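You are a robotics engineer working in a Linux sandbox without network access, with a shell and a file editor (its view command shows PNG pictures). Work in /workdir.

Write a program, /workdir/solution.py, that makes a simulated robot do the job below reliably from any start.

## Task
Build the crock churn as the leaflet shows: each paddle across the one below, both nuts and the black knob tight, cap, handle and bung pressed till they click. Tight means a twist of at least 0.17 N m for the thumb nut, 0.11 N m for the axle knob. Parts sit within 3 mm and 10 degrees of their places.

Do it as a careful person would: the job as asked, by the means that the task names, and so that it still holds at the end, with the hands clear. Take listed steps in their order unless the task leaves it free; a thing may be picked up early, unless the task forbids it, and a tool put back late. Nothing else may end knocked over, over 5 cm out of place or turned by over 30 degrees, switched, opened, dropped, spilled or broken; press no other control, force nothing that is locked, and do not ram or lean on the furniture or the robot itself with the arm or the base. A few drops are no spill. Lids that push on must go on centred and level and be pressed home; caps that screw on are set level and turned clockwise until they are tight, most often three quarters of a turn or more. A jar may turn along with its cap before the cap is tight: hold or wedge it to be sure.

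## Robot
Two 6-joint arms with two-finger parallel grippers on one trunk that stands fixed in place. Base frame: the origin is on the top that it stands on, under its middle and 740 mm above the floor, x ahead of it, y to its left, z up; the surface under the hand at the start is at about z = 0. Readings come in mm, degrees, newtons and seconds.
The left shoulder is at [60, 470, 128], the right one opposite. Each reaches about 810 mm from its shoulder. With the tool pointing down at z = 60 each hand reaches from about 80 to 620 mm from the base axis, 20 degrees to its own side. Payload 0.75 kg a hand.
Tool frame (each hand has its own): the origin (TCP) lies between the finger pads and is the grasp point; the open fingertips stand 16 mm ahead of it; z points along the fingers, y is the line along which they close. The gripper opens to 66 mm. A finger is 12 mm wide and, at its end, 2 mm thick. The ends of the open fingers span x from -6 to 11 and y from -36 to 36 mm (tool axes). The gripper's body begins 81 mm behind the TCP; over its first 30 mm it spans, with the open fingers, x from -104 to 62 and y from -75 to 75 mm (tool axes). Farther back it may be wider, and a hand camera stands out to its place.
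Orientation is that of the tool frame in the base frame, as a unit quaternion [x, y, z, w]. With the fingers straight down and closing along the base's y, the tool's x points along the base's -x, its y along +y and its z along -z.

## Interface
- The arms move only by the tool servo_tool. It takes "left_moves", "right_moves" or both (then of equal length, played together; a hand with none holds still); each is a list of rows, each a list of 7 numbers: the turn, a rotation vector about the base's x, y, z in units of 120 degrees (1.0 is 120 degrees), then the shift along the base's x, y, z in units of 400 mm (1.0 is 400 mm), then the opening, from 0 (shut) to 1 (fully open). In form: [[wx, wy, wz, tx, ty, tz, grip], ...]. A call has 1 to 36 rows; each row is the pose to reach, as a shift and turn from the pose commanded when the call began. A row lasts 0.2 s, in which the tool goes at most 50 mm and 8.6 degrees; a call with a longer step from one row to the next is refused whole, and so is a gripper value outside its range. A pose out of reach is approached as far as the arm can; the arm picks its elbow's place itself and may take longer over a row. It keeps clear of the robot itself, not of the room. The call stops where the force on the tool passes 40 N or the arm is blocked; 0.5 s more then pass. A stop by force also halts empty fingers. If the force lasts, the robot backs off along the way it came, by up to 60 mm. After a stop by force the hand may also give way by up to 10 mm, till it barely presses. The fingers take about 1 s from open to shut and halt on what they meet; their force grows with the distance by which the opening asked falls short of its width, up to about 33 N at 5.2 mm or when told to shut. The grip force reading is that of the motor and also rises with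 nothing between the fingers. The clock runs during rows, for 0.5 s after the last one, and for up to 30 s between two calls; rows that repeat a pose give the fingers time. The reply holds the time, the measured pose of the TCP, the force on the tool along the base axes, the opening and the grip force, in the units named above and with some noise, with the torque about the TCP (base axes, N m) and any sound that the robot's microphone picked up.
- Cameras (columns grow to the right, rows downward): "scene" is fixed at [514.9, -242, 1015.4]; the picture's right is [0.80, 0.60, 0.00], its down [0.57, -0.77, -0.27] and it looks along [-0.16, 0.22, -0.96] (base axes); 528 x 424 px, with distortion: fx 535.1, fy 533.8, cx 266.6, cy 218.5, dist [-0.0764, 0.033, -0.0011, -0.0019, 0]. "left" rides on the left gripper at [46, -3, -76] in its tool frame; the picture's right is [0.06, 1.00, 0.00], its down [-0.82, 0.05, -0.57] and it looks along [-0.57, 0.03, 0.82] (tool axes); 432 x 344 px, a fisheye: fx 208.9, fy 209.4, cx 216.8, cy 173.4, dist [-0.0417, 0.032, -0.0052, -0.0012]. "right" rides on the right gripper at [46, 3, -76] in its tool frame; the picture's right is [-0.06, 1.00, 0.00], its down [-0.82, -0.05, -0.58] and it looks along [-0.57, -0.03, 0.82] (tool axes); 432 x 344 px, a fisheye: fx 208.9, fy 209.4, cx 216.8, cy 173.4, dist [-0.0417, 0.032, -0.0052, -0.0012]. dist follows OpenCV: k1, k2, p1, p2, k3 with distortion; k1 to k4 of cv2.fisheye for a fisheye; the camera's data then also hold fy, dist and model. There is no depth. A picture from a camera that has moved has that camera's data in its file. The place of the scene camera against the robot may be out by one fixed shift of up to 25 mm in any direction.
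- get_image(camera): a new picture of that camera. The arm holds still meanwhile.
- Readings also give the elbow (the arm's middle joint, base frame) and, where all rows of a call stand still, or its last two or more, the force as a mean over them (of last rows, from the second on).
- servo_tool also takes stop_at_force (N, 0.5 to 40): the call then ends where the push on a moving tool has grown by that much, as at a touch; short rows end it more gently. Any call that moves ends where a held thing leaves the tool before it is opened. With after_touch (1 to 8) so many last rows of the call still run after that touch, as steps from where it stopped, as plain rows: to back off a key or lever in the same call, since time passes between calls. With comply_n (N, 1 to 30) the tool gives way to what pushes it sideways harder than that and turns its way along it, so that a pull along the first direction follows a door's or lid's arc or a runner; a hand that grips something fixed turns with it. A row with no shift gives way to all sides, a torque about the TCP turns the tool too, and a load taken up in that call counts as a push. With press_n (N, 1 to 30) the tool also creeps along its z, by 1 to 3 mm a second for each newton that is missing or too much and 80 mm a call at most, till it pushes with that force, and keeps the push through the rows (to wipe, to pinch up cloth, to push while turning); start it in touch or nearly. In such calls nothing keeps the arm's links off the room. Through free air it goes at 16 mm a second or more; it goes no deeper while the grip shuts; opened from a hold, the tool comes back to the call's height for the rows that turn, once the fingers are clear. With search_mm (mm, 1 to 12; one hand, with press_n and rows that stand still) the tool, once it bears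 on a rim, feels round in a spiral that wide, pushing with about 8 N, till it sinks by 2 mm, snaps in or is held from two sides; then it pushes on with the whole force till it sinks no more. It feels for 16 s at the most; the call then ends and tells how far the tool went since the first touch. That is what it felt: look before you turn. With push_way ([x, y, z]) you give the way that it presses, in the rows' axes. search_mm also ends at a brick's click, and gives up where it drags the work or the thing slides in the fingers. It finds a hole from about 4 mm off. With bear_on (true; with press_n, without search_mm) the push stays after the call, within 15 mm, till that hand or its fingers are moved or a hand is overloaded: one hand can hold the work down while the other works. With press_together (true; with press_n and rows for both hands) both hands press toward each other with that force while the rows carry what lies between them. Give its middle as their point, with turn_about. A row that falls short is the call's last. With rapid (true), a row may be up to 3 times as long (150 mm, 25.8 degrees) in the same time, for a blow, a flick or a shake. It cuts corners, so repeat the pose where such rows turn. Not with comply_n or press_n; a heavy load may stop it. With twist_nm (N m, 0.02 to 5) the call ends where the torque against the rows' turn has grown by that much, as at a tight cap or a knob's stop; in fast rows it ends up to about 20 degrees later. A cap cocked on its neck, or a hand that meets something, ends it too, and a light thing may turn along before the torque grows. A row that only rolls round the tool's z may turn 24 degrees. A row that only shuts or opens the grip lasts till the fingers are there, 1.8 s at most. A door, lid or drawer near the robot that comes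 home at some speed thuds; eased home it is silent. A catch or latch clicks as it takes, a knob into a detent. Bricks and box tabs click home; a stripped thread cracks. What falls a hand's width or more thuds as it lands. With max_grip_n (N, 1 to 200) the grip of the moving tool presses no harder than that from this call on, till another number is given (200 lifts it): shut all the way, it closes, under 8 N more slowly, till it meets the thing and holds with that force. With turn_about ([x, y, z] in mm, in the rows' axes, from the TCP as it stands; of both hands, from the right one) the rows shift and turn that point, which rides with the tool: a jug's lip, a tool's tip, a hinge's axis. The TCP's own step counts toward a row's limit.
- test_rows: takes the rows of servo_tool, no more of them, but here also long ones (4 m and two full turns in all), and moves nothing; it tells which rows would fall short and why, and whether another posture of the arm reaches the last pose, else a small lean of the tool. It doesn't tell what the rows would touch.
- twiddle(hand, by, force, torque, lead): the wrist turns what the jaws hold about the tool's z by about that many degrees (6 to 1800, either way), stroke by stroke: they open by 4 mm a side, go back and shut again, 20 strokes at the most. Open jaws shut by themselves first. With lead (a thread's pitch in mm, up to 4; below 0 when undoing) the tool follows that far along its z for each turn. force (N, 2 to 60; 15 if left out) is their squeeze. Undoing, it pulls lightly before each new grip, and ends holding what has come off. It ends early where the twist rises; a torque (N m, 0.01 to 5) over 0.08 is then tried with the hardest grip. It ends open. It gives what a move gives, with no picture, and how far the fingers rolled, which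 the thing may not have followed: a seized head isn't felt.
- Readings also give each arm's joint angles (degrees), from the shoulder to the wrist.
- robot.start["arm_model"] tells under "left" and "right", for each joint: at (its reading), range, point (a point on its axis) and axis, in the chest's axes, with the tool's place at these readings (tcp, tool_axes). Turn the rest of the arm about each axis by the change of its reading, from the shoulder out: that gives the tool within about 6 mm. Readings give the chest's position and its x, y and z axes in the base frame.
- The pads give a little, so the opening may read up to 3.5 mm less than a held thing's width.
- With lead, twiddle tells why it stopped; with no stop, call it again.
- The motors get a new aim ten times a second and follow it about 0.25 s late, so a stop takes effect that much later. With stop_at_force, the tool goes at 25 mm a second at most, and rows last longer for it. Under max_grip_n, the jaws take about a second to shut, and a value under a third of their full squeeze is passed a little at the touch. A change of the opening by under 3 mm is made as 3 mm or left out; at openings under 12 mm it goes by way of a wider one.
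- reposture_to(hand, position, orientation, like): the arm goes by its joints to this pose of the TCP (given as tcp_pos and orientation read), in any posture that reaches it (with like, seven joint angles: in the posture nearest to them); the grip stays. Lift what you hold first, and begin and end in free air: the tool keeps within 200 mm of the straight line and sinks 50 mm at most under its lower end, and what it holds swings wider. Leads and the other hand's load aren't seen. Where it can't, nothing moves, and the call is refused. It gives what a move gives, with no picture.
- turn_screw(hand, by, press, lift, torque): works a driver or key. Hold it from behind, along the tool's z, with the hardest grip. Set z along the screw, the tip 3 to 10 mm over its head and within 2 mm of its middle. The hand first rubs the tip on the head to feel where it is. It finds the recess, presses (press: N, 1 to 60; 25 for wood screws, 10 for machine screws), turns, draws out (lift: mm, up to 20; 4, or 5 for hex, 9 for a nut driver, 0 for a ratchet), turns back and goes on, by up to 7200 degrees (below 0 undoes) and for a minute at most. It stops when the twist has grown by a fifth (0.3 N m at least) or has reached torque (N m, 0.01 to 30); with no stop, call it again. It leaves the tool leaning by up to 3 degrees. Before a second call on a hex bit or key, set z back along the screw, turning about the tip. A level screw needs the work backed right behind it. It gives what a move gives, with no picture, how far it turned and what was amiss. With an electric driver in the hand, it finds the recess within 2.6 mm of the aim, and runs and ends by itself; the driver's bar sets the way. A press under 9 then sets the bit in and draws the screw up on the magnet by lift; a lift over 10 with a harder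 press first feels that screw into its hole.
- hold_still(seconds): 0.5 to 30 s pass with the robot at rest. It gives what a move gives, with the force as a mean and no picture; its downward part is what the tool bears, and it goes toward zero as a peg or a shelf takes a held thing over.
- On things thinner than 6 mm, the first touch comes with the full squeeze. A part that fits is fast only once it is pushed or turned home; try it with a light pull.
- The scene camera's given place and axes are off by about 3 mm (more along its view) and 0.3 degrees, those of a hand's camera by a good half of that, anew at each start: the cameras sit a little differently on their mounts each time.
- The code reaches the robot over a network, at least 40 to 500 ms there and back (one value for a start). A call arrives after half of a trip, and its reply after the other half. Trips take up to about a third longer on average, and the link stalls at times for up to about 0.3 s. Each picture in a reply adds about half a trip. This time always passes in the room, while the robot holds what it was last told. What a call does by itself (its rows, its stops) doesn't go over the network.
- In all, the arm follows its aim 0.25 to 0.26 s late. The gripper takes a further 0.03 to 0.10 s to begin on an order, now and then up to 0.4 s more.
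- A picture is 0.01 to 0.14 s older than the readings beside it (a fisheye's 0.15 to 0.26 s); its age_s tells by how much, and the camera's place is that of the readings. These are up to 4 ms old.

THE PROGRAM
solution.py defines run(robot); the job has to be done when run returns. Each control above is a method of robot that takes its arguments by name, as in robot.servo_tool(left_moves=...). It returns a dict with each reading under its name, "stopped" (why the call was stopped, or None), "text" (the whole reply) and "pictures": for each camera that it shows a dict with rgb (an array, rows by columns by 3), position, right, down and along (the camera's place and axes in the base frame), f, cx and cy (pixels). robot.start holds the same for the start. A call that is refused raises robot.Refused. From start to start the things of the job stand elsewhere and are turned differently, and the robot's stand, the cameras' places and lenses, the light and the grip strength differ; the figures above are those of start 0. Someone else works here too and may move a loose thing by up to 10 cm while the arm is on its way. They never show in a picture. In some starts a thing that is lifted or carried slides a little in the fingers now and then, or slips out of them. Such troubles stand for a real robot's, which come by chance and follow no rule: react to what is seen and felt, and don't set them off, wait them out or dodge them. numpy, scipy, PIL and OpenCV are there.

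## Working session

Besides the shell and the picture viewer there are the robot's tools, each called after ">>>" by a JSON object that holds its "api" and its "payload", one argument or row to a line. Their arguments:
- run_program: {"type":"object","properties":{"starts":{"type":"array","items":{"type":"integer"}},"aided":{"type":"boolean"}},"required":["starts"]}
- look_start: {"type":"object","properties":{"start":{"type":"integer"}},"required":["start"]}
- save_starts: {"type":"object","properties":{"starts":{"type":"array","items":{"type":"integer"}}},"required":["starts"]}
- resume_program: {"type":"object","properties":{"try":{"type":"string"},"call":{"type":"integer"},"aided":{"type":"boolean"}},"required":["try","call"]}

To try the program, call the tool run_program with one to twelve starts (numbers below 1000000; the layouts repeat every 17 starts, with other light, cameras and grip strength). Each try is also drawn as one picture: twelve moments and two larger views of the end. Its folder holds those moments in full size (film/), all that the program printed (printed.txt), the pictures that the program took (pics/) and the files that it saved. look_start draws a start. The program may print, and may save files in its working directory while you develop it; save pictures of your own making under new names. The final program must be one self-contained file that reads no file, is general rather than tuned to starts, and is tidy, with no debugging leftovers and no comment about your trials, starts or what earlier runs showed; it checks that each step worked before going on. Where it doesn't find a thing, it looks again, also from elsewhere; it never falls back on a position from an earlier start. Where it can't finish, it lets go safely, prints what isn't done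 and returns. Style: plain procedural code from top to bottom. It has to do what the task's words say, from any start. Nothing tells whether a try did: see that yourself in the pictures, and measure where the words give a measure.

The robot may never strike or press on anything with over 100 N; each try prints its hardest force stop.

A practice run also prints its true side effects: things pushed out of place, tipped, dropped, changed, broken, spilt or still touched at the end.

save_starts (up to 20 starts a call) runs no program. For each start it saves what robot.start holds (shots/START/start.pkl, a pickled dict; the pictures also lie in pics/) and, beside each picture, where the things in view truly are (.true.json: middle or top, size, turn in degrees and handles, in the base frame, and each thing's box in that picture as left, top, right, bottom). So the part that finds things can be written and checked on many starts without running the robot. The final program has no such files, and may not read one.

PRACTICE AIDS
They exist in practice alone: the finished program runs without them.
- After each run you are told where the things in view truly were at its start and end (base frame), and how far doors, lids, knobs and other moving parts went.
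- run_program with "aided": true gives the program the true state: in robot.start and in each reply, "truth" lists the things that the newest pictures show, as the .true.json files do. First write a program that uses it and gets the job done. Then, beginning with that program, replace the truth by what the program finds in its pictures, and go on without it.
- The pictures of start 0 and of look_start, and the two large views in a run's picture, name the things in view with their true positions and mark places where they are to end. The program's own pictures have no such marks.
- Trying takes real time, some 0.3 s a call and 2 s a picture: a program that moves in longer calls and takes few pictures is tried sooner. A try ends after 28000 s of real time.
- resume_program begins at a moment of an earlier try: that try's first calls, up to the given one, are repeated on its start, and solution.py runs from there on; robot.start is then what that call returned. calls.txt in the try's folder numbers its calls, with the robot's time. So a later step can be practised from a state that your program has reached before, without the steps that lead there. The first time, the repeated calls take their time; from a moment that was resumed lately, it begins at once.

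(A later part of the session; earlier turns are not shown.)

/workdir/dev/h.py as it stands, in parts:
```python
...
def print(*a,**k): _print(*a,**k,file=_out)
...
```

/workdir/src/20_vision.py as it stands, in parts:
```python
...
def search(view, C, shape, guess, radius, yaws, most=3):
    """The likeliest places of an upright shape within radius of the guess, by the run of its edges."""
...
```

View /workdir/pics/a.png

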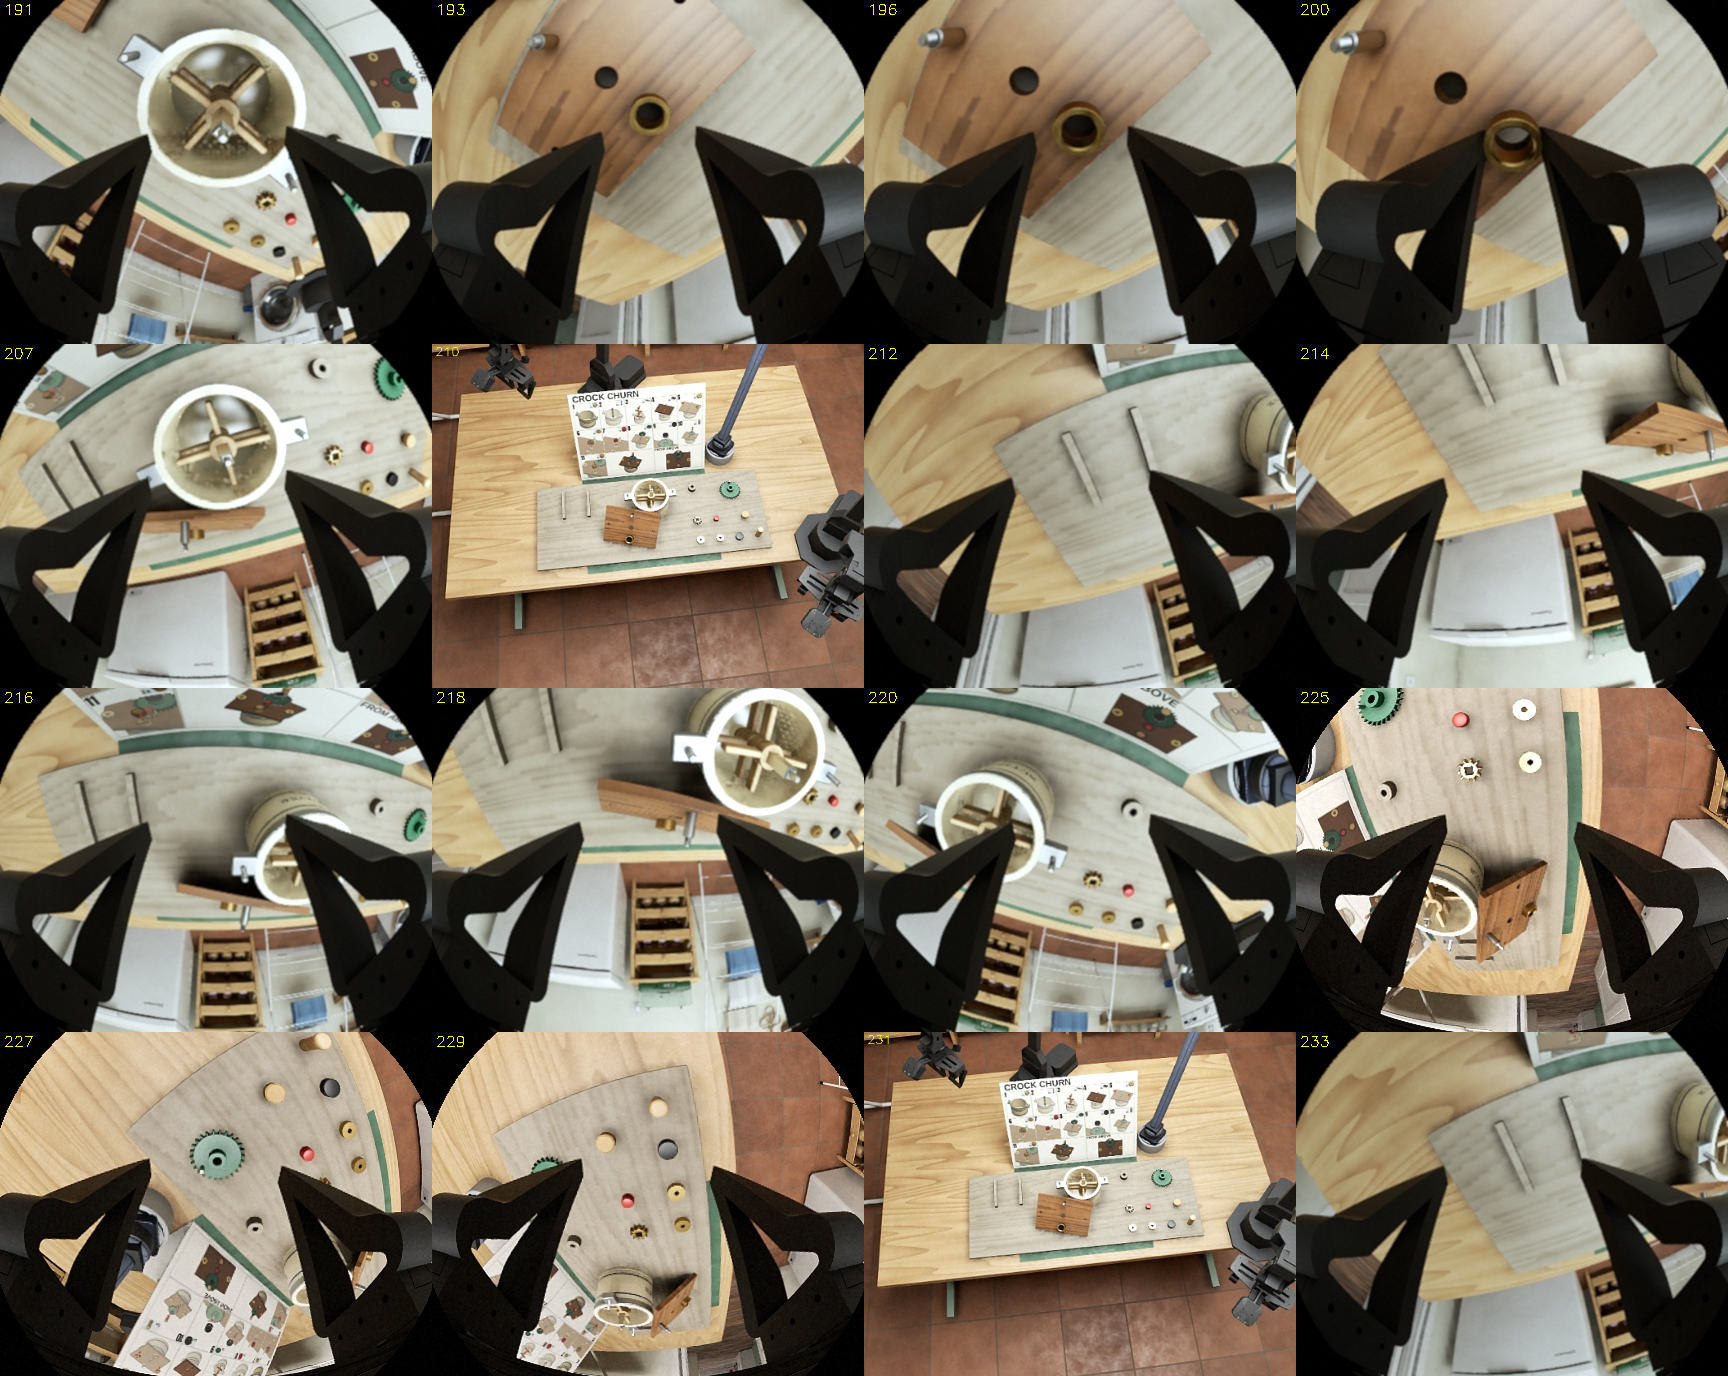

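```bash
cd /workdir; grep -n "TROUBLE\|CHECKPOINT\|-----" runs/032_start228/trace.txt | cut -c1-160 | head -30; awk '/----- 4 paddle/{f=1} f{print} /----- 6 nut/{n++} n&&c++>6{exit}' runs/032_start228/trace.txt | cut -c1-190 | tail -62
```

```text
10:----- 0 shaft
52:== CHECKPOINT shaft call 57 t 131.8
53:----- 1 paddle
85:== CHECKPOINT paddle call 81 t 179.2
86:----- 2 paddle
134:== CHECKPOINT paddle call 116 t 238.5
135:----- 3 paddle
183:== CHECKPOINT paddle call 152 t 301.5
184:----- 4 paddle
233:== CHECKPOINT paddle call 190 t 368.8
234:----- 5 plate
264:== CHECKPOINT plate call 211 t 403.0
265:----- 6 nut
268:TROUBLE the churn is not where it was @ 406.0 #214 put_in/find_stud/inspect/see_churn []
272:TROUBLE the churn is not where it was @ 408.1 #216 put_in/find_stud/inspect/see_churn []
276:TROUBLE the churn is not where it was @ 410.3 #218 put_in/find_stud/inspect/see_churn []
280:TROUBLE the churn is not where it was @ 412.4 #220 put_in/find_stud/inspect/see_churn []
284:TROUBLE the churn is not where it was @ 414.6 #222 put_in/find_stud/inspect/see_churn []
288:TROUBLE the churn is not where it was @ 416.7 #224 put_in/find_stud/inspect/see_churn []
292:TROUBLE the churn is not where it was @ 418.9 #226 put_in/find_stud/inspect/see_churn []
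296:TROUBLE the churn is not where it was @ 421.1 #228 put_in/find_stud/inspect/see_churn []
 345.7 #177 go right miss [ 0.4 -0.8  0.2] F [1.7, 0.6, -1.5] [-290.3 23.1 53.3 | tilt 0.3 0.8 yaw -113.2] 
 345.7 #178 see_held paddle 0.59 [ 1.79 -0.02 16.71] rot [  -1.7   -1.1 -172.6] gap 22.5
 349.0 #179 travel right miss [-0.8 -0.4 -2.1]
 349.0 #180 see_held paddle 0.59 [ 2.56 -0.25 17.65] rot [   0.7   -1.6 -169.2] gap 22.5
 349.0 #180 see_landmark 0.76 [314.2 -60.4 135.5   7.9]
 349.0 #180 see_built shaft 0.50 [0.8 -0.8 7.5 | tilt 1.4 0.9 yaw -176.8]
 353.0 #182 dip h 18.0 at 17.0 err 1.02 0.73 -> [3.8 1.6 122.4 | tilt 0.5 2.4 yaw -86.8] Fz -3 
 353.0 #182 settle askew [ 0.4 -0.1 -0. ]
 353.0 #183 see_held paddle 0.64 [ 2.02 -0.07 18.25] rot [   0.5   -0.6 -168.7] gap 22.5
 353.0 #183 see_landmark 0.75 [314.3 -60.3 135.4   7.8]
 353.0 #183 see_built shaft 0.22 [0.8 -0.8 7.5 | tilt 1.4 0.9 yaw -176.8]
 357.8 #185 dip h 18.0 at 17.0 err -0.67 0.69 -> [4.1 -0.0 122.4 | tilt 0.6 2.7 yaw -86.9] Fz -3 
 357.8 #185 settle askew [ 0.2 -0.2  0. ]
 360.9 #186 dip h -7.0 at -7.8 err -1.46 0.03 -> [3.6 -0.5 97.6 | tilt 1.4 0.1 yaw -86.8] Fz 1 
 360.9 #186 touch paddle 0 0 -> 31.7 (entry 39.5)
 363.7 #187 go right miss [-0.7 -1.9  4.5] F [-1.8, -5.9, 0.4] [2.9 -2.5 67.5 | tilt 1.4 0.5 yaw -86.6] 
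 364.7 #188 set_jaws 32.0 -> 32.6 
 367.3 #189 go right miss [ 0.7 -0.6  2.6] F [1.7, 2.5, -2.0]  
 368.8 #190 travel right miss [-0.4 -0.6  2. ]
 368.8 #191 see_landmark 0.78 [314.2 -60.7 135.3   7.8]
 368.8 #191 see_built paddle 0.60 [3.7 -3.2 65.5 | tilt 1.3 0.4 yaw -86.4]
 368.8 #191 check paddle None TRUTH 
== CHECKPOINT paddle call 190 t 368.8
----- 5 plate
 368.8 #191 plan_way plate right cost 35 
 373.2 #192 travel right miss [ 2.7  0.7 -0.2]
 373.2 #193 see_lying plate True 0.77 [-240.1 28.7 12.0 | tilt 0.0 0.0 yaw 0.4]
 377.0 #195 dip h 14.4 at 15.1 err 0.08 0.42 -> tool [-242.0 -12.5 55.2 | tilt -0.2 -2.2 yaw 45.2] Fz 0 
 377.0 #195 settle askew [0.5 0.2 0. ]
 377.0 #196 see_lying plate True 0.70 [-241.2 28.3 12.0 | tilt 0.0 0.0 yaw -0.0]
 377.0 #196 settle askew [0.3 0.6 0. ]
 379.4 #197 dip h 0.0 at 1.7 err 0.95 0.01 -> tool [-242.3 -10.1 41.7 | tilt -0.2 -0.5 yaw 45.4] Fz -0 
 380.6 #198 set_jaws 0.0 -> 24.8 
 382.6 #199 go right miss [ 0.5 -1.4 -2.3] F [12.0, 6.8, -2.4] [-240.8 26.6 38.3 | tilt -0.3 -0.5 yaw -0.3] 
 382.6 #200 see_held plate 0.72 [ 30.09 -26.27  28.8 ] rot [ 1.2 -0.3 45. ] gap 24.8
 386.3 #201 travel right miss [-0.5 -1.2  2.6]
 386.3 #202 see_held plate 0.72 [ 30.04 -26.35  28.9 ] rot [ 1.2 -0.3 45. ] gap 24.8
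 389.4 #204 dip h 20.0 at 19.5 err 0.08 -0.32 -> [-0.1 0.1 124.0 | tilt -0.6 2.5 yaw 0.1] Fz 1 
 389.4 #204 settle askew [ 0.4  0.1 -0. ]
 389.4 #205 see_held plate 0.72 [ 30.12 -26.33  28.84] rot [ 1.2 -0.2 45. ] gap 24.8
 389.4 #205 settle askew [ 0.4  0.1 -0. ]
 392.9 #206 dip h -7.0 at -2.1 err 1.63 -0.47 -> [0.8 1.5 102.4 | tilt -0.1 -0.0 yaw -0.2] Fz 2 
 395.1 #207 dip h -11.0 at -4.2 err 2.64 -0.78 -> [1.3 2.5 100.3 | tilt 0.0 -0.5 yaw -0.0] Fz 1 
 395.1 #207 touch plate 0 0 -> 15.8 (entry 20.0)
 397.3 #208 go right miss [-0.3 -1.7 11.7] F [-0.3, 0.7, 5.3] [1.1 0.1 92.2 | tilt -0.3 0.9 yaw -0.1] 
 398.2 #209 set_jaws 34.0 -> 33.7 
 400.6 #210 go right miss [0.7 1.6 6.7] F [-8.7, -12.6, -5.7]  
 403.0 #211 travel right miss [ 0.  -1.   4.8]
 403.0 #212 see_landmark 0.00 [314.5 -60.6 135.3   7.7]
 403.0 #212 see_built plate 0.50 [1.0 1.6 87.2 | tilt 3.1 0.5 yaw -1.7]
 403.0 #212 see_landmark 0.46 [312.7 -61.7 133.6   7.7]
 403.0 #212 see_built shaft 0.52 [-0.5 -0.6 8.0 | tilt 0.0 -0.4 yaw 3.5]
 403.0 #212 check plate None TRUTH 
== CHECKPOINT plate call 211 t 403.0
----- 6 nut
 406.0 #213 travel right miss [-0.6 -0.7 -0.1]
 406.0 #214 see_landmark 0.37 [312.7 -61.7 133.6   7.7]
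TROUBLE the churn is not where it was @ 406.0 #214 put_in/find_stud/inspect/see_churn []
Trouble with the nut: the churn is not where it was.
 408.1 #215 travel right miss [1.5 2.4 0.2]
 408.1 #216 see_landmark 0.35 [312.7 -61.7 133.6   7.7]
TROUBLE the churn is not where it was @ 408.1 #216 put_in/find_stud/inspect/see_churn []
```

```bash
cd /workdir; grep -n "TROUBLE\|CHECKPOINT\|-----" runs/032_start226/trace.txt | cut -c1-160 | tail -16; awk '/----- 11 knob/{f=1} f{print; if(c++>60) exit}' runs/032_start226/trace.txt | cut -c1-190
```

```text
666:----- 8 pinion
715:== CHECKPOINT pinion call 611 t 1270.8
716:----- 9 cap
784:== CHECKPOINT cap call 670 t 1396.1
785:----- 10 wheel
796:TROUBLE the fingers missed the wheel @ 1419.5 #681 put_in/fetch/take_up []
863:== CHECKPOINT wheel call 745 t 1556.3
864:----- 11 knob
927:TROUBLE the knob is not on its thread @ 1665.3 #801 put_in/screw_home/straddle []
1022:TROUBLE the knob does not go on @ 1814.7 #871 put_in/engage []
1105:TROUBLE the knob does not go on @ 1920.3 #922 put_in/engage []
1193:TROUBLE the knob does not go on @ 2045.1 #980 put_in/engage []
1276:TROUBLE the knob does not go on @ 2149.1 #1031 put_in/engage []
1360:TROUBLE the knob does not go on @ 2254.6 #1083 put_in/engage []
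1443:TROUBLE the knob does not go on @ 2357.8 #1134 put_in/engage []
1526:TROUBLE the knob does not go on @ 2461.0 #1185 put_in/engage []
----- 11 knob
1556.3 #746 plan_way knob left cost 59 relay gap 46
1563.2 #748 travel right miss [-4.5  1.4  6. ]
1567.2 #749 travel left miss [ 0.2  0.7 -1.4]
1567.2 #750 see_lying knob True 0.66 [276.2 -138.4 0.0 | tilt 0.0 0.0 yaw -179.8]
1572.1 #752 dip h 15.0 at 14.9 err 1.38 -1.21 -> tool [270.8 -136.0 33.0 | tilt -2.6 0.3 yaw -14.7] Fz -1 
1572.1 #752 settle askew [ 0.5  0.1 -0. ]
1572.1 #753 see_lying knob True 0.67 [276.0 -138.0 0.0 | tilt 0.0 0.0 yaw -179.7]
1572.1 #753 settle askew [ 0.4  0.1 -0. ]
1575.4 #754 dip h 0.0 at -1.0 err -1.60 -0.14 -> tool [272.6 -136.8 17.0 | tilt -0.2 -0.4 yaw -15.0] Fz -0 
1577.1 #755 set_jaws 0.0 -> 23.2 
1579.6 #756 go left miss [-2.   1.3  2.6] F [0.7, 1.1, -1.7] [275.1 -136.9 33.5 | tilt 0.2 -0.4 yaw -179.5] 
1579.6 #757 see_held knob 0.75 [ 4.34 -0.05 17.9 ] rot [ -0.6  -0.6 164.8] gap 23.2
1583.5 #758 travel left miss [-0.3  1.2 -4.8]
1583.5 #759 see_held knob 0.70 [ 4.35 -0.08 17.88] rot [ -1.1  -0.6 164.8] gap 23.2
1586.1 #760 go left miss [0.1 1.3 0.8] F [-1.5, 4.6, 0.2] [213.3 65.3 4.8 | tilt -0.0 0.1 yaw -164.9] 
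1588.5 #761 go left miss [-1.8  2.5  3.2] F [0.1, -2.0, 2.8] [211.3 66.6 0.1 | tilt 0.5 -0.3 yaw -164.9] 
1589.9 #762 set_jaws 38.0 -> 38.1 
1592.4 #763 go left miss [-1.   0.6 -0.8] F [-0.1, -1.1, -3.2]  
1592.4 #763 plan_way knob right cost 36 
1598.8 #765 travel left miss [-0.4 -2.6  1.7]
1606.1 #767 travel right miss [-0.1 -1.6 -8. ]
1606.1 #768 see_lying knob True 0.66 [212.6 66.4 0.0 | tilt 0.0 0.0 yaw -165.0]
1611.1 #770 dip h 15.0 at 14.7 err 0.61 0.38 -> tool [215.7 63.3 32.8 | tilt 1.4 -1.1 yaw 134.8] Fz -0 
1611.1 #770 settle askew [0.3 0.3 0. ]
1611.1 #771 see_lying knob True 0.71 [212.4 66.6 0.0 | tilt 0.0 0.0 yaw -165.0]
1611.1 #771 settle askew [0.3 0.2 0. ]
1614.1 #772 dip h 0.0 at 2.7 err 0.78 0.67 -> tool [214.3 65.4 20.7 | tilt 0.5 0.1 yaw 134.8] Fz -0 
1616.1 #773 dip h 0.0 at -1.5 err -0.36 0.52 -> tool [214.5 65.2 16.5 | tilt 0.4 0.2 yaw 135.1] Fz 0 
1617.7 #774 set_jaws 0.0 -> 23.2 
1620.2 #775 go right miss [ 0.3 -1.9 -0.4] F [0.9, 6.5, -0.7] [212.7 64.7 31.1 | tilt 0.2 0.3 yaw -165.4] 
1620.2 #776 see_held knob 0.77 [ 2.65 -0.07 16.54] rot [  4.3  -0.8 -60. ] gap 23.2
1624.5 #777 travel right miss [-0.3 -2.3  4. ]
1624.5 #778 see_held knob 0.73 [ 2.65 -0.08 16.47] rot [  4.4  -1.  -60.1] gap 23.2
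1624.5 #778 see_landmark 0.81 [322.3 -61.6 134.8  11.3]
1629.6 #780 dip h 8.0 at 3.6 err -0.01 0.07 -> [0.1 45.6 129.4 | tilt -0.1 0.4 yaw 165.1] Fz -0 
1629.6 #780 settle askew [ 0. -0. -0.]
1629.6 #781 see_held knob 0.51 [ 2.52  0.   16.72] rot [  3.9  -1.3 -60.3] gap 23.2
1629.6 #781 see_landmark 0.81 [322.5 -61.5 134.8  11.2]
1629.6 #781 settle askew [-0.3  0.5  0. ]
1632.8 #782 dip h -7.0 at -2.6 err 0.83 0.33 -> [0.1 46.4 123.2 | tilt 0.3 -0.0 yaw 165.2] Fz 1 
1632.8 #782 touch knob 0 0 -> 5.4 (entry 8.0)
1634.2 #783 set_jaws 37.0 -> 37.2 
1636.2 #784 dip h 5.0 at 3.1 err 0.04 -0.23 -> tool [-0.2 44.8 141.6 | tilt 2.0 -3.7 yaw 104.8] Fz -1 
1638.0 #785 roll by -78 roll -75.8 Tz -0.10 gap 37.2 gf 0.0 tool [-0.2 46.2 141.2 | tilt 1.9 -3.8 yaw -177.4] 
1639.7 #786 roll by -78 roll -154.0 Tz -0.08 gap 37.2 gf 0.1 tool [-0.5 49.1 142.0 | tilt 1.9 -3.7 yaw -99.2] 
1639.7 #787 see_landmark 0.84 [322.7 -61.4 134.5  11.2]
1639.7 #787 see_built knob 0.58 [-0.0 45.5 123.1 | tilt 0.5 1.8 yaw -0.0]
1642.4 #788 go right miss [-0.2  0.9  0.2] F [3.0, 5.5, -0.7]  
1646.6 #790 dip h 10.0 at 10.5 err 0.88 -0.58 -> tool [0.6 47.7 148.2 | tilt 0.9 -1.5 yaw -99.0] Fz -3 
1646.6 #790 settle askew [-0.4  0.1  0. ]
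1649.0 #791 dip h 0.0 at -1.4 err 0.20 -0.60 -> tool [0.9 47.6 136.4 | tilt 0.5 0.1 yaw -99.0] Fz -3 
1651.1 #792 set_jaws 0.0 -> 24.2 
1652.8 #793 roll by 76 roll -77.7 Tz 0.09 gap 24.2 gf 8.8 tool [1.2 45.7 139.0 | tilt 0.6 -0.1 yaw -174.7] 
1654.6 #794 roll by 76 roll -2.3 Tz 0.11 gap 24.2 gf 9.0 tool [2.0 43.2 139.2 | tilt 0.6 -0.1 yaw 109.9] 
1656.3 #795 roll by 76 roll 73.7 Tz 0.10 gap 24.2 gf 9.3 tool [2.2 42.5 139.1 | tilt 0.5 -0.3 yaw 34.0] 
1657.6 #796 set_jaws 37.0 -> 37.2 
1660.0 #797 go right miss [ 0.  -2.5  2.5] F [1.5, 2.5, -0.5]  
1661.9 #798 roll by -76 roll -1.2 Tz -0.07 gap 37.2 gf 0.0 tool [1.7 40.8 174.0 | tilt 0.6 -0.7 yaw 108.8] 
1663.6 #799 roll by -76 roll -77.3 Tz -0.09 gap 37.2 gf 0.0 tool [2.6 39.4 175.1 | tilt 0.8 -1.0 yaw -175.0] 
1665.3 #800 roll by -76 roll -153.8 Tz -0.12 gap 37.2 gf 0.1 tool [3.0 41.4 170.1 | tilt 0.5 -0.6 yaw -98.4] 
1665.3 #801 see_landmark 0.79 [322.9 -61.  134.5  11.2]
```

```bash
cd /workdir; cat > dev/strokes.py <<'E'
import sys,glob,re,numpy as np
np.set_printoptions(suppress=True,precision=1,linewidth=200)
for d in sorted(sum([glob.glob('/workdir/runs/%s_start*'%r) for r in sys.argv[1:]],[])):
    job=''; out=[]; z=None; cur=None; first=False; hs=[]
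    for l in open(d+'/trace.txt'):
        if l.startswith('-----'):
            if out: print(d[-12:],job,' '.join(out))
            job=l.split()[2]; out=[]
        if job not in('nut','knob'): continue
        m=re.search(r'touch \w+ .* -> ([-\d.]+)',l)
        if m: out=out[-30:]+['T%s'%m[1]]; n=0
        m=re.search(r'see_built %s ([\d.]+) \[\S+ \S+ (\S+) '%job,l)
        if m: out.append('| h%.1f'%(float(m[2])-(95 if job=='nut' else 117.8)))
        m=re.search(r'dip .*tool \[(\S+) (\S+) (\S+) ',l)
        if m: z=float(m[3])
        m=re.search(r'roll by 76 .*tool \[(\S+) (\S+) (\S+) ',l)
        if m: out.append('%+.1f'%(float(m[3])-z))
        if 'TROUBLE' in l: out.append('TROUBLE')
E
python dev/strokes.py 032 030 | cut -c1-170
```

```text
030_start207 nut T5.8 | h6.4 +0.1 +0.2 +0.1 -0.9 | h5.3 -0.1 -0.7 -1.0 -2.8 | h4.9 -0.3 -0.2 -0.2 -2.2 | h3.9 -0.1 -0.6 -0.7 -1.0 | h3.2 +0.1 -0.1 -0.3 -0.5 | h2.1 -0.1 -
030_start207 nut T9.2 T9.4 T6.6 | h6.4 -1.0 -1.1 -1.5 -1.7 | h5.9 +0.1 -0.4 -1.2 -2.9 | h4.7 +0.1 -0.1 -2.2 -2.5 | h4.1 -1.2 -1.2 -1.3 -1.6 | h3.3 -0.1 -0.1 -0.4 -1.4 | h
030_start207 knob T5.6 | h6.2 -0.3 -0.4 -0.7 -0.9 | h4.9 -0.2 -0.5 -0.6 -0.8 | h4.0 -0.4 -0.4 -0.3 -0.7 | h2.9 -0.3 -0.4 -0.9 -1.3 | h2.6 +0.0 -0.2 -0.3 -0.6 | h1.7 -0.1 
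030_start208 nut T5.9 | h6.6 -0.3 -0.6 -0.7 -1.3 | h5.7 -0.2 -0.3 -0.4 -0.8 | h5.0 +0.0 -0.1 +0.0 +0.0 | h4.1 -0.1 -0.2 -0.1 -0.5 | h3.3 -0.2 -0.2 -0.3 -1.0 | h2.3 -0.4 -
030_start208 nut T6.0 | h6.2 +0.4 +0.3 -0.1 -0.6 | h5.9 +0.1 +0.0 -0.5 -1.0 | h4.8 -0.1 +0.2 -0.2 -1.2 | h3.9 +0.1 +0.1 -0.2 -0.9 | h3.0 +2.4 +2.4 +1.3 +0.7 | h2.3 +0.1 +
030_start208 knob T5.6 | h5.3 -0.1 -0.4 -0.7 -0.9 | h4.5 -0.8 -0.9 -1.2 -1.4 | h3.6 +0.1 -0.2 -0.3 -0.6 | h2.9 +0.2 -0.2 -0.3 -0.6 | h2.2 -0.1 -0.6 -1.0 -1.3 | h1.3 | h0.
030_start212 nut TROUBLE | h0.0 | h5.0 | h10.0 T6.0 | h6.4 +0.0 -0.3 -0.4 -1.3 | h5.4 +0.1 +0.2 +0.1 -0.5 | h4.8 -0.2 -0.1 +0.0 -0.7 | h3.9 -0.5 -0.6 -0.6 -1.0 | h3.2 +0.
030_start212 nut T5.5 | h5.9 +0.1 +0.1 -1.3 -1.4 | h5.5 | h4.4 +0.7 +0.6 +0.2 -0.1 | h3.4 -0.4 -0.6 | h3.3 | h2.7 -0.4 -0.5 -1.1 -1.3 | h1.6 | h0.7 | h0.3
030_start212 knob T7.8 T5.1 | h5.5 -0.5 -0.5 -0.9 -1.0 | h4.9 -0.3 -0.3 -0.5 -0.8 | h4.2 -0.1 -0.3 -0.4 -0.6 | h3.2 -0.3 -0.4 -0.6 -1.0 | h2.0 -0.5 -0.7 -0.8 -1.2 | h1.3 
030_start213 nut T6.3 | h6.7 -0.4 -0.4 -0.5 -2.9 | h5.5 +0.0 -0.4 | h5.5 | h4.5 -0.5 -0.7 -0.7 -1.3 | h3.8 -0.3 -0.4 -0.4 -1.1 | h2.9 -0.4 -0.2 -0.6 -1.2 | h2.3 -0.1 -0.2
030_start213 nut T5.8 | h5.6 +1.5 +1.2 +1.2 +0.8 | h5.1 -0.1 +0.1 -2.3 -2.5 | h4.1 +0.1 +1.0 +0.8 +0.4 | h3.5 -0.1 -0.1 -0.6 -1.2 | h2.3 +0.4 +0.4 +0.0 -1.1 | h1.3 | h0.4
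030_start213 knob T5.2 | h4.8 -0.2 -0.5 -0.6 -0.8 | h4.2 -0.2 -0.2 -0.5 -0.9 | h3.7 -0.6 -0.8 -1.0 -1.3 | h3.1 -0.1 -0.1 -0.4 -0.4 | h1.7 +0.1 -0.4 -0.6 -0.8 | h1.2 | h0.
030_start215 nut T6.0 | h6.6 +0.0 +0.1 +0.3 | h6.5 | h5.3 +0.1 -0.4 -0.4 -0.8 | h4.7 +0.0 +0.0 -0.1 -0.4 | h4.2 +0.1 -0.1 -0.2 -0.7 | h3.2 -0.3 -0.4 -0.6 -0.8 | h2.3 -1.2
030_start215 nut T5.9 | h6.2 -0.1 +0.2 +0.2 +0.1 | h5.2 | h4.6 +0.2 +0.0 -0.4 -0.8 | h3.5 -0.7 -0.9 -1.0 -1.4 | h3.1 +0.5 +0.3 -0.1 -0.3 | h1.9 +0.0 -0.4 -0.8 -1.1 | h0.9
030_start215 knob T5.4 | h5.2 -0.4 -0.5 -0.7 -1.1 | h4.6 -0.3 -0.7 -1.0 -1.0 | h3.7 -0.3 -0.5 -0.5 -0.8 | h2.9 +0.2 -0.1 -0.4 -1.0 | h2.0 | h1.0 | h0.5 | h-0.6 | h0.3
030_start216 nut T5.9 | h6.5 -0.5 -0.5 -0.6 -1.6 | h5.3 -1.4 -1.3 -1.3 -1.3 | h4.8 -0.2 -0.4 -0.6 -0.7 | h4.1 -0.4 -0.6 -0.8 -1.5 | h2.8 +0.0 -0.6 -0.8 -1.0 | h2.2 +0.1 +
030_start216 nut T8.2 T5.6 | h6.0 +0.6 +0.8 +0.4 +0.2 | h5.3 -0.3 -0.5 -0.7 -1.1 | h4.5 +0.1 +0.1 -0.2 -0.2 | h3.9 -0.4 -0.3 -0.7 -1.1 | h2.8 -0.4 -0.5 -0.7 -1.1 | h2.4 -
030_start216 knob T6.2 | h5.5 +0.4 +0.2 +0.2 +0.0 | h4.2 -0.2 -0.4 -0.5 -0.8 | h4.0 -0.1 -0.4 -0.8 -1.0 | h3.6 -0.2 -0.2 -0.5 -0.9 | h2.4 -0.2 -0.6 -0.5 -1.0 | h1.0 | h0.
030_start218 nut T6.0 | h6.2 -0.3 -0.4 -0.4 -0.7 | h5.6 -1.0 -1.0 -1.1 -1.5 | h5.4 +0.1 -0.1 +0.0 -1.0 | h4.0 -0.3 -0.3 -0.1 -0.7 | h3.1 +0.0 -0.1 -0.5 -0.5 | h1.8 +0.1 -
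030_start218 nut T6.2 | h6.2 -0.1 -0.1 -0.1 -0.8 | h5.1 +0.2 +0.4 +0.1 -0.1 | h4.3 +0.2 +0.5 +0.1 -0.3 | h3.7 +0.1 +0.0 -0.2 -0.6 | h2.9 -0.1 -0.2 -0.1 -0.6 | h2.0 -0.6 -
030_start218 knob T5.6 | h5.3 +0.1 +0.1 -0.2 -0.6 | h4.4 +0.0 -0.3 -0.5 -0.8 | h3.6 -0.3 -0.4 -0.5 -1.0 | h3.1 -0.5 -0.7 -1.0 -1.3 | h2.4 -0.2 -0.3 -0.7 -1.1 | h0.8 | h0.
030_start219 nut T7.2 | h6.6 +0.2 +0.1 -0.1 +0.1 | h5.8 -0.9 -1.2 -1.1 -1.2 | h4.8 -0.1 -0.2 -0.4 -0.6 | h4.0 +0.0 -0.3 -0.3 -0.8 | h3.2 -0.4 -0.5 -0.4 -0.8 | h2.3 -0.1 -
030_start219 nut T5.4 | h5.7 +0.1 +0.0 -1.0 -1.3 | h5.0 -0.3 -0.3 -0.4 -0.8 | h4.3 -0.2 +0.0 -0.4 -0.6 | h3.6 -0.1 -0.3 -0.5 -0.8 | h2.8 +0.5 +0.4 +0.2 -0.2 | h2.1 +0.1 +
030_start219 knob T6.3 | h5.3 +0.2 -0.2 -0.2 -0.6 | h4.8 -0.1 -0.2 -0.7 -1.2 | h3.5 +0.0 -0.3 -0.6 -1.0 | h2.8 -0.3 -0.5 -0.5 -1.1 | h2.4 -0.5 -0.5 -0.9 -1.2 | h1.2 | h0.
030_start220 nut T5.8 | h6.2 -0.2 +0.2 -0.2 -1.2 | h5.8 -0.9 -0.5 -1.0 -2.2 | h5.0 -0.1 -0.3 -0.3 -1.8 | h4.2 -0.2 -0.2 -0.2 -1.1 | h3.4 -0.2 -0.1 -0.2 -0.8 | h2.8 +0.1 -
030_start220 nut T5.7 | h5.5 +0.5 +0.3 +0.3 -0.3 | h5.0 -0.4 -0.4 -0.7 -2.1 | h4.2 +0.2 -0.2 -0.2 -1.6 | h3.2 -1.3 -1.4 -1.4 -1.9 | h2.2 -0.1 -0.2 -0.3 -0.8 | h2.0 -0.1 -
030_start220 knob T5.9 | h5.3 -0.5 -1.0 -0.9 -1.3 | h4.4 +0.5 +0.4 +0.3 +0.1 | h4.0 -0.2 -0.7 -0.6 -0.7 | h2.7 -0.4 -0.4 -0.5 -1.2 | h1.8 +0.1 -0.2 -0.3 -0.7 | h1.1 | h0.
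030_start221 nut T5.9 | h6.3 -0.2 -0.4 -0.5 -1.0 | h5.7 +0.0 -0.4 -0.6 -0.9 | h4.6 +0.1 +0.0 -0.3 -0.5 | h4.1 -0.4 -0.5 -0.8 -1.1 | h3.2 -0.9 -1.0 -1.0 -1.3 | h2.4 -0.2 -
030_start221 nut T6.0 | h6.0 -0.2 -0.3 -0.4 +0.0 | h5.3 +0.2 +0.0 +0.2 -0.1 | h4.8 -0.2 -0.6 -0.8 -1.3 | h4.1 -4.2 -4.2 -4.3 -4.3 | h3.1 +0.1 -0.2 +0.0 -0.6 | h2.6 +0.3 +
030_start221 knob T7.8 T5.2 | h4.5 -0.3 -0.3 -0.5 -0.8 | h4.2 -0.6 -0.6 -0.5 -1.0 | h4.6 +0.0 -0.3 -0.2 -0.6 | h3.5 -1.7 -1.9 -1.8 -1.9 | h1.6 | h1.4 | h0.5 | h-0.4 | h0.
032_start222 nut T6.0 | h6.3 +0.0 +0.0 -0.1 -0.8 | h5.7 -0.3 -0.1 -0.6 -0.8 | h5.0 +0.2 +0.2 +0.2 -0.6 | h3.6 -0.1 -0.3 -0.5 -0.5 | h2.8 +1.3 | h2.3 | h2.0 -0.1 -0.2 -0.3
032_start222 nut T5.9 | h6.4 -0.2 -0.3 -0.5 -0.7 | h6.0 -0.1 -0.3 -0.6 -1.8 | h4.9 -0.4 +0.6 +0.0 -0.3 | h3.9 +1.0 +0.6 +0.5 +0.0 | h2.9 +0.6 +0.4 +0.3 +0.3 | h1.9 -0.8 -
032_start222 knob T6.7 T5.7 | h5.9 +0.1 -0.3 -0.4 -0.5 | h4.8 -0.3 -0.3 -0.9 -1.3 | h4.8 -0.1 -0.1 -0.3 -0.7 | h3.2 -0.2 -0.4 -0.5 -0.6 | h2.3 +0.1 -0.3 -0.5 -0.7 | h1.8 
032_start223 nut T5.2 | h6.5 +0.1 -0.5 -0.8 -1.2 | h5.9 -0.2 -0.4 -0.4 -2.3 | h5.5 -0.2 -0.4 -0.7 -1.0 | h4.7 +0.0 -0.2 -0.1 -0.6 | h4.0 -0.3 -0.6 -1.2 -3.0 | h2.6 +0.0 +
032_start223 nut T5.9 | h5.9 -1.2 -1.1 -1.2 -1.7 | h5.3 -0.1 +0.0 -0.7 -1.3 | h4.6 -0.2 -0.1 -3.5 -3.9 | h3.5 -0.1 -0.1 -0.6 -0.7 | h2.7 -0.2 -0.2 -0.3 -0.8 | h2.0 -0.2 -
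032_start223 knob T5.9 | h6.4 -0.2 -0.3 -0.6 -1.0 | h4.7 -0.1 +0.0 -0.4 -0.5 | h3.0 -0.2 -0.4 -0.6 -0.9 | h2.5 +0.1 +0.0 -0.3 -0.6 | h1.6 | h0.6 | h0.5 | h-0.7 | h0.5
032_start225 nut T6.0 | h6.3 -0.4 -0.6 -0.9 -2.0 | h5.9 -0.1 -0.4 -0.4 -0.8 | h4.8 +0.1 -0.3 -0.5 -1.8 | h4.1 -0.3 -0.4 -0.7 -1.1 | h3.2 -0.3 -0.5 -1.0 -1.2 | h2.3 -0.3 -
032_start225 nut T5.8 | h6.4 -0.7 -0.3 -0.5 -1.2 | h6.2 -0.6 -0.7 -1.1 -1.6 | h5.2 -1.4 -1.2 -1.8 -2.2 | h4.1 -0.6 -0.7 -2.0 -2.3 | h3.2 -0.2 -0.1 -1.3 -2.4 | h2.6 +0.2 +
032_start225 knob T5.8 | h5.7 +0.0 -0.5 -0.7 -1.4 | h4.7 -1.0 -1.0 -1.1 -1.1 | h4.3 -0.2 -0.5 -0.6 -0.8 | h3.1 +0.1 -0.1 -0.3 -0.8 | h2.7 -0.8 -1.2 -1.3 -1.5 | h2.3 +0.2 
032_start226 nut T5.9 | h6.5 +0.1 -0.1 +0.0 +0.1 | h6.0 +0.0 -0.3 -0.6 -0.9 | h4.9 -0.4 -0.7 -1.0 -1.5 | h4.7 +0.0 -0.2 -0.3 -0.6 | h3.4 +1.1 +0.8 +0.8 +0.1 | h2.5 -0.2 -
032_start226 nut T7.7 T5.5 | h6.0 -0.5 -0.6 -0.8 -1.0 | h5.9 -0.1 +0.0 -0.4 -0.6 | h5.3 -0.4 -0.3 -0.8 -1.0 | h4.0 +0.0 -0.5 -0.4 -0.9 | h3.5 -0.2 -0.3 -0.7 -1.3 | h2.4 +
032_start227 nut T6.3 | h6.7 -0.1 -0.5 -0.7 -0.9 | h5.8 -0.4 -0.8 -1.1 -1.5 | h5.0 -0.1 -0.2 -0.2 -0.4 | h4.1 -0.2 -0.1 -0.2 -0.6 | h2.8 -0.3 -0.6 -0.5 -0.7 | h2.5 | h1.6
032_start227 nut T6.0 | h6.3 -0.1 -0.3 -0.3 -0.7 | h5.7 +0.2 +0.4 +0.3 +0.0 | h4.7 -0.5 -0.7 -1.2 -1.3 | h4.0 +0.0 -0.1 -0.5 -1.0 | h3.2 -0.1 -0.2 -0.5 -0.6 | h2.3 +0.0 -
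032_start227 knob T7.2 T6.3 | h4.9 -0.3 -0.3 -0.2 -0.5 | h4.9 -0.2 -0.6 -0.6 -1.0 | h4.1 +0.1 -0.2 -0.4 -0.7 | h3.1 -0.2 -0.5 -0.5 -0.9 | h2.6 +0.0 -0.1 -0.3 -0.6 | h1.6 
032_start229 nut T5.8 | h6.5 -0.2 -0.2 +0.0 -0.5 | h5.8 -0.2 -0.3 -0.6 -0.6 | h5.4 +0.6 +0.4 +0.2 -0.1 | h4.7 -0.1 +0.1 -0.2 -1.9 | h3.8 -0.3 -0.4 -0.5 -2.0 | h2.9 -0.1 -
032_start229 nut T6.1 | h6.2 -0.1 -0.4 -0.4 -1.0 | h5.7 +0.6 +0.3 -0.1 -0.5 | h4.8 +0.5 | h5.0 | h4.1 +0.4 +0.5 -0.2 -0.4 | h3.0 -0.2 -0.3 -0.5 -0.7 | h2.3 -0.1 -0.8 -0.8
032_start229 knob T5.6 | h5.1 -0.3 -0.3 -0.5 -0.9 | h4.0 -0.1 -0.1 -0.5 -0.7 | h3.7 -0.2 +0.0 -0.2 -0.5 | h3.0 -0.3 -0.2 -0.6 -1.1 | h2.2 -0.2 -0.2 -0.3 -0.9 | h1.9 -0.2 
032_start230 nut T6.4 | h6.4 -0.2 -0.5 -0.6 -1.1 | h5.8 -0.1 -0.3 -0.3 -0.8 | h4.9 -0.2 -0.2 -0.1 -0.9 | h4.5 -0.5 -0.5 -0.5 -0.8 | h3.4 +0.0 -0.2 -0.2 -0.6 | h2.3 -0.6 -
032_start230 nut T5.8 | h6.0 +0.3 +0.2 -0.3 -0.3 | h5.3 -0.9 -1.2 -1.3 -1.6 | h4.4 +0.1 -0.3 -0.3 -1.0 | h3.4 -0.1 +0.1 -0.1 -0.7 | h2.9 +0.2 +0.1 -0.2 -0.5 | h1.7 -1.8 -
032_start230 knob T6.1 | h6.1 -0.5 -0.8 -1.0 -1.3 | h4.9 -0.3 -0.5 -0.4 -0.8 | h4.0 -0.1 -0.2 -0.3 -0.4 | h3.6 -0.2 -0.4 -0.6 -0.9 | h2.1 -0.2 -0.3 -0.3 -0.9 | h1.7 | h0.
032_start232 nut T6.2 | h7.0 -0.4 -0.4 -0.7 -1.9 | h5.9 -0.2 -0.1 -0.3 -1.8 | h4.8 -0.1 -0.2 -0.2 -1.6 | h4.3 -0.4 -0.7 -0.9 -1.5 | h3.5 +0.0 +0.1 +0.1 -0.5 | h2.8 +0.3 +
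032_start232 nut T8.3 T8.3 T9.0 T5.8 | h6.3 -0.3 -0.3 -0.4 -0.6 | h5.8 -0.1 -0.2 -0.5 -1.0 | h5.3 -2.7 -2.5 -2.8 -3.2 | h4.3 -0.3 +0.0 -0.2 -0.6 | h3.1 | h3.0 -0.5 | h2.6
032_start232 knob T6.7 T6.7 T6.2 | h6.5 +0.1 -0.1 -0.3 -0.7 | h5.6 +0.2 +0.0 -0.5 -0.6 | h4.8 +0.3 -0.1 -0.3 -0.6 | h4.1 -0.1 -0.5 -0.4 -0.6 | h3.4 +0.2 -0.2 -0.1 -0.6 | 
032_start233 nut T5.2 | h6.6 +0.0 -0.4 -0.5 -0.9 | h4.7 +0.7 +0.6 +0.6 +0.2 | h5.6 -0.4 -0.5 -0.7 -1.4 | h4.6 -0.2 -0.1 +0.1 -0.7 | h3.7 +0.1 -0.1 -0.5 -0.9 | h2.8 -0.3 -
032_start233 nut TROUBLE T5.1 | h6.1 +0.5 +0.4 +0.4 -0.3 | h5.9 -0.1 -0.4 -0.5 -0.9 | h3.5 -0.3 -0.5 -0.7 -1.2 | h3.5 -0.9 -1.1 -1.0 -1.6 | h3.0 | h2.1 -0.1 -0.3 -0.4 -0.
032_start233 knob T5.4 | h5.2 +1.7 +1.5 +1.4 +0.0 | h3.9 +0.3 -0.1 -0.4 -0.7 | h3.8 +0.0 -0.3 -0.5 -0.8 | h3.5 -0.4 -0.4 -0.9 -1.0 | h3.0 -0.1 -0.4 -0.6 -0.9 | h2.0 +0.1 
032_start234 nut T6.1 | h6.6 -0.2 -0.4 -0.6 -1.0 | h5.6 -0.2 -0.3 -0.3 -1.1 | h4.9 -0.2 -0.4 -0.6 -2.0 | h4.2 -0.2 -0.5 -0.5 -1.4 | h3.3 +0.8 +0.7 +0.5 -0.5 | h2.1 +0.1 +
032_start234 nut T7.0 | h6.7 +0.0 -0.3 -0.3 -0.8 | h5.3 +0.1 +0.0 +0.0 -0.6 | h5.3 +1.3 +1.3 +1.0 -1.7 | h4.0 +0.3 +0.1 -0.1 -0.5 | h3.7 -0.6 -0.1 -1.8 -2.4 | h2.3 | h1.6
032_start234 knob T6.1 | h5.1 +0.1 +0.0 +0.0 -0.5 | h4.1 -0.5 -0.7 -0.7 -1.1 | h3.4 -1.2 -1.3 -1.6 -1.6 | h2.8 -0.2 -0.4 -0.4 -0.7 | h2.3 -0.2 -0.5 -0.8 -1.0 | h1.9 -0.3 
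```

```bash
cd /workdir; ls runs | sed 's/_start.*//' | uniq -c | tr '\n' ' '; echo; grep -l "left the tool" runs/0[123]*/trace.txt | while read f; do d=$(dirname $f); echo "$d: $(grep -c 'left the tool' $f) | $(grep -m1 'left the tool' $f | cut -c1-130) | $(tail -1 $f | cut -c1-60)"; done
```

```text
      1 002       1 003       1 004       2 005       1 006       3 007       1 008       2 009       2 010       1 011       1 012       1 013       1 014       1 015       1 016       3 017       2 018       2 019       1 020      11 021       8 022       1 023       8 024       4 027       1 028      12 029      12 030       1 031      12 032 
runs/022_start17: 1 | 1432.0 #776 roll by 76 roll -2.9 Tz -0.05 gap 0.0 gf 0.4 tool [-2.5 52.9 143.5 | tilt -0.3 0.7 yaw 75.3] ['stopped in row 4 (left  | == CHECKPOINT bung call 894 t 1655.9
runs/022_start18: 2 | LAST ['stopped in row 6 (right hand): the held thing left the tool; the commanded pose is now the measured one'] | == CHECKPOINT bung call 877 t 1429.7
runs/022_start19: 2 |  793.9 #509 roll by 11 roll -48.3 Tz -0.02 gap 0.0 gf 25.8 tool [83.5 14.9 119.5 | tilt 1.3 0.5 yaw 28.6] ['stopped in row 1 (left | 1646.3 #994 travel right miss [-3.6  1.7  4.6]
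runs/022_start20: 2 |  822.4 #550 roll by 3 roll -56.9 Tz -0.00 gap 0.0 gf 23.3 tool [80.9 11.1 116.5 | tilt 1.9 0.6 yaw 33.0] ['stopped in row 1 (left  | == CHECKPOINT bung call 977 t 1503.2
runs/022_start22: 1 | LAST ['heard: thud', 'stopped in row 9 (right hand): the held thing left the tool; the commanded pose is now the measured one'] | 1482.7 #899 travel right miss [ 1.3 -0.8  3.5]
runs/022_start23: 2 |  772.1 #464 roll by 76 roll 149.3 Tz -0.00 gap 11.5 gf 12.5 tool [65.5 -1.2 118.6 | tilt -1.8 1.0 yaw -166.5] ['stopped in row 4 ( | == CHECKPOINT bung call 1093 t 1917.5
runs/022_start25: 2 |  712.5 #481 roll by 3 roll -49.3 Tz 0.08 gap 0.0 gf 25.4 tool [83.6 14.9 119.4 | tilt 1.7 1.4 yaw 27.7] ['stopped in row 1 (left h | 1596.7 #1000 travel right miss [-2.1  0.8  6.1]
runs/027_start22: 1 | TROUBLE the wheel slipped out of the fingers @ 1239.3 #731 put_in/engage/travel/follow/send/send ['stopped in row 5 (right hand):  | The churn is built.
runs/029_start202: 1 | TROUBLE the shaft slipped out of the fingers @ 120.8 #47 put_in/fetch/take_up/go/follow/send/send ['stopped in row 8 (right hand): | The churn is built.
runs/029_start211: 1 | TROUBLE the pinion slipped out of the fingers @ 992.8 #598 put_in/engage/travel/follow/send/send ['heard: thud', 'stopped in row 1 | The churn is built.
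runs/030_start200: 1 | TROUBLE the nut slipped out of the fingers @ 475.1 #255 put_in/fetch/take_up/go/follow/send/send ['stopped in row 7 (right hand):  | Not done: nut, nut, pinion, cap, wheel, knob, handle, bung.
runs/030_start212: 1 | TROUBLE the nut slipped out of the fingers @ 674.3 #287 put_in/fetch/take_up/go/follow/send/send ['stopped in row 8 (right hand):  | The churn is built.
runs/031_start200: 1 | TROUBLE the nut slipped out of the fingers @ 476.8 #52 put_in/fetch/take_up/go/follow/send/send ['stopped in row 8 (right hand): t |  938.1 #382 travel left miss [-1.7 -1.1  5.6]
runs/032_start224: 1 | TROUBLE the plate slipped out of the fingers @ 402.2 #201 put_in/engage/travel/follow/send/send ['stopped in row 13 (right hand):  | Not done: plate, nut, nut, pinion, cap, wheel, knob, handle,
```

```bash
cd /workdir; for r in 029 030 032; do ./sum $r | cut -c1-260; done
```

```text
029_start200 t=731: [0 @178] shaft does not go on @ 178.1 #85 put_in/engage []; [0 @196] shaft is not where it was @ 196.7 #96 put_in/fetch/take_up/find_again ; [0 @337] shaft is not where it was @ 337.0 #146 put_in/fetch/take_up/find_again; [0 @435] shaft can
029_start201 t=1621: 
029_start202 t=1719: [0 @118] shaft slipped out of fingers @ 120.8 #47 put_in/fetch/take_up/go/follo; [7 @816] churn is not where it was @ 816.4 #464 put_in/engage/sight/see_churn [
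029_start203 t=1986: [1 @171] paddle is not where it was @ 171.1 #66 put_in/fetch/take_up/find_again; [2 @434] paddle sits askew in fingers @ 434.3 #180 put_in/engage/sight/make_sur
029_start204 t=1656: [11 @1229] knob is not on its thread @ 1229.8 #612 put_in/screw_home/straddle []; [11 @1319] knob is not on its thread @ 1319.0 #658 put_in/screw_home/straddle []; [11 @1363] knob is not on its thread @ 1363.3 #680 put_in/screw_home/stradd
029_start205 t=1672: [8 @887] pinion is not where it was @ 887.8 #497 put_in/fetch/take_up/find_agai
029_start206 t=1750: 
029_start207 t=648: [4 @455] paddle is not where it was @ 455.1 #199 put_in/fetch/take_up/find_agai; [6 @648] left arm was stopped on its way @ 655.4 #282 put_in/fetch/set_down/tra; [6 @648] left arm was stopped on its way @ 659.8 #285 recover/free_hands/set_d
029_start208 t=1504: [6 @482] nut is not where it was @ 482.7 #231 put_in/fetch/take_up/find_again [; [6 @549] nut is not where it was @ 549.3 #260 put_in/fetch/take_up/find_again [; [7 @905] churn is not where it was @ 905.0 #479 put_in/screw_home/straddle/se
029_start209 t=1670: [6 @450] nut is not where it was @ 450.8 #234 put_in/fetch/take_up/find_again [
029_start210 t=1843: [6 @508] nut is not where it was @ 508.3 #240 put_in/fetch/take_up/find_again [
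029_start211 t=1764: [8 @988] pinion slipped out of fingers @ 992.8 #598 put_in/engage/travel/follow
030_start200 t=1187: [6 @473] nut slipped out of fingers @ 475.1 #255 put_in/fetch/take_up/go/follow; [6 @582] nut is not on its thread @ 582.0 #319 put_in/screw_home/straddle []; [6 @627] nut is not on its thread @ 627.3 #346 put_in/screw_home/straddle []; [6
030_start207 t=2093: [5 @556] plate does not go on @ 556.7 #251 put_in/engage []; [5 @663] plate does not go on @ 663.9 #301 put_in/engage []; [5 @769] plate does not go on @ 769.9 #350 put_in/engage []
030_start208 t=1691: 
030_start212 t=2253: [2 @327] paddle cannot be made out in fingers @ 327.8 #132 put_in/engage/sight/; [6 @671] nut slipped out of fingers @ 674.3 #287 put_in/fetch/take_up/go/follow; [10 @1526] fingers missed wheel @ 1526.8 #749 put_in/fetch/take_up []
030_start213 t=1993: [8 @1102] pinion is not where it was @ 1102.6 #573 put_in/fetch/take_up/find_aga
030_start215 t=1837: [13 @1689] bung is not where it was @ 1689.8 #990 put_in/fetch/take_up/find_again
030_start216 t=1670: [4 @432] paddle does not go on @ 432.3 #228 put_in/engage []
030_start217 t=679: [1 @161] paddle is not where it was @ 161.5 #65 put_in/fetch/take_up/find_again; [5 @596] churn is not where it was @ 596.9 #263 put_in/check/cover/inspect/see_; [5 @603] churn is not where it was @ 603.5 #267 recover/look_at_seat/inspect/s
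030_start218 t=1504: 
030_start219 t=1695: 
030_start220 t=1679: 
030_start221 t=1734: 
032_start222 t=1872: [8 @1063] pinion is not where it was @ 1063.4 #595 put_in/fetch/take_up/find_aga
032_start223 t=1777: [9 @1092] cap cannot be made out in fingers @ 1092.5 #607 put_in/engage/sight/mi
032_start224 t=1406: [5 @398] plate slipped out of fingers @ 402.2 #201 put_in/engage/travel/follow/; [5 @509] plate cannot be found @ 509.9 #250 put_in []; [5 @651] plate cannot be found @ 651.5 #299 put_in []; [5 @801] plate cannot be found @ 801.5 #353 put_
032_start225 t=1786: 
032_start226 t=2484: [2 @252] paddle is not where it was @ 252.6 #102 put_in/fetch/take_up/find_agai; [10 @1419] fingers missed wheel @ 1419.5 #681 put_in/fetch/take_up []; [11 @1665] knob is not on its thread @ 1665.3 #801 put_in/screw_home/straddle []; [11 @
032_start227 t=1690: 
032_start228 t=429: [6 @406] churn is not where it was @ 406.0 #214 put_in/find_stud/inspect/see_ch; [6 @408] churn is not where it was @ 408.1 #216 put_in/find_stud/inspect/see_ch; [6 @410] churn is not where it was @ 410.3 #218 put_in/find_stud/inspect/see_c
032_start229 t=1779: [3 @276] paddle is not where it was @ 276.8 #124 put_in/fetch/take_up/find_agai
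032_start230 t=1749: [4 @336] paddle is not where it was @ 336.7 #156 put_in/fetch/take_up/find_agai
032_start232 t=1793: 
032_start233 t=1600: [7 @685] nut sits askew in fingers @ 685.0 #406 put_in/engage/make_sure_it_fits
032_start234 t=1567: 
```

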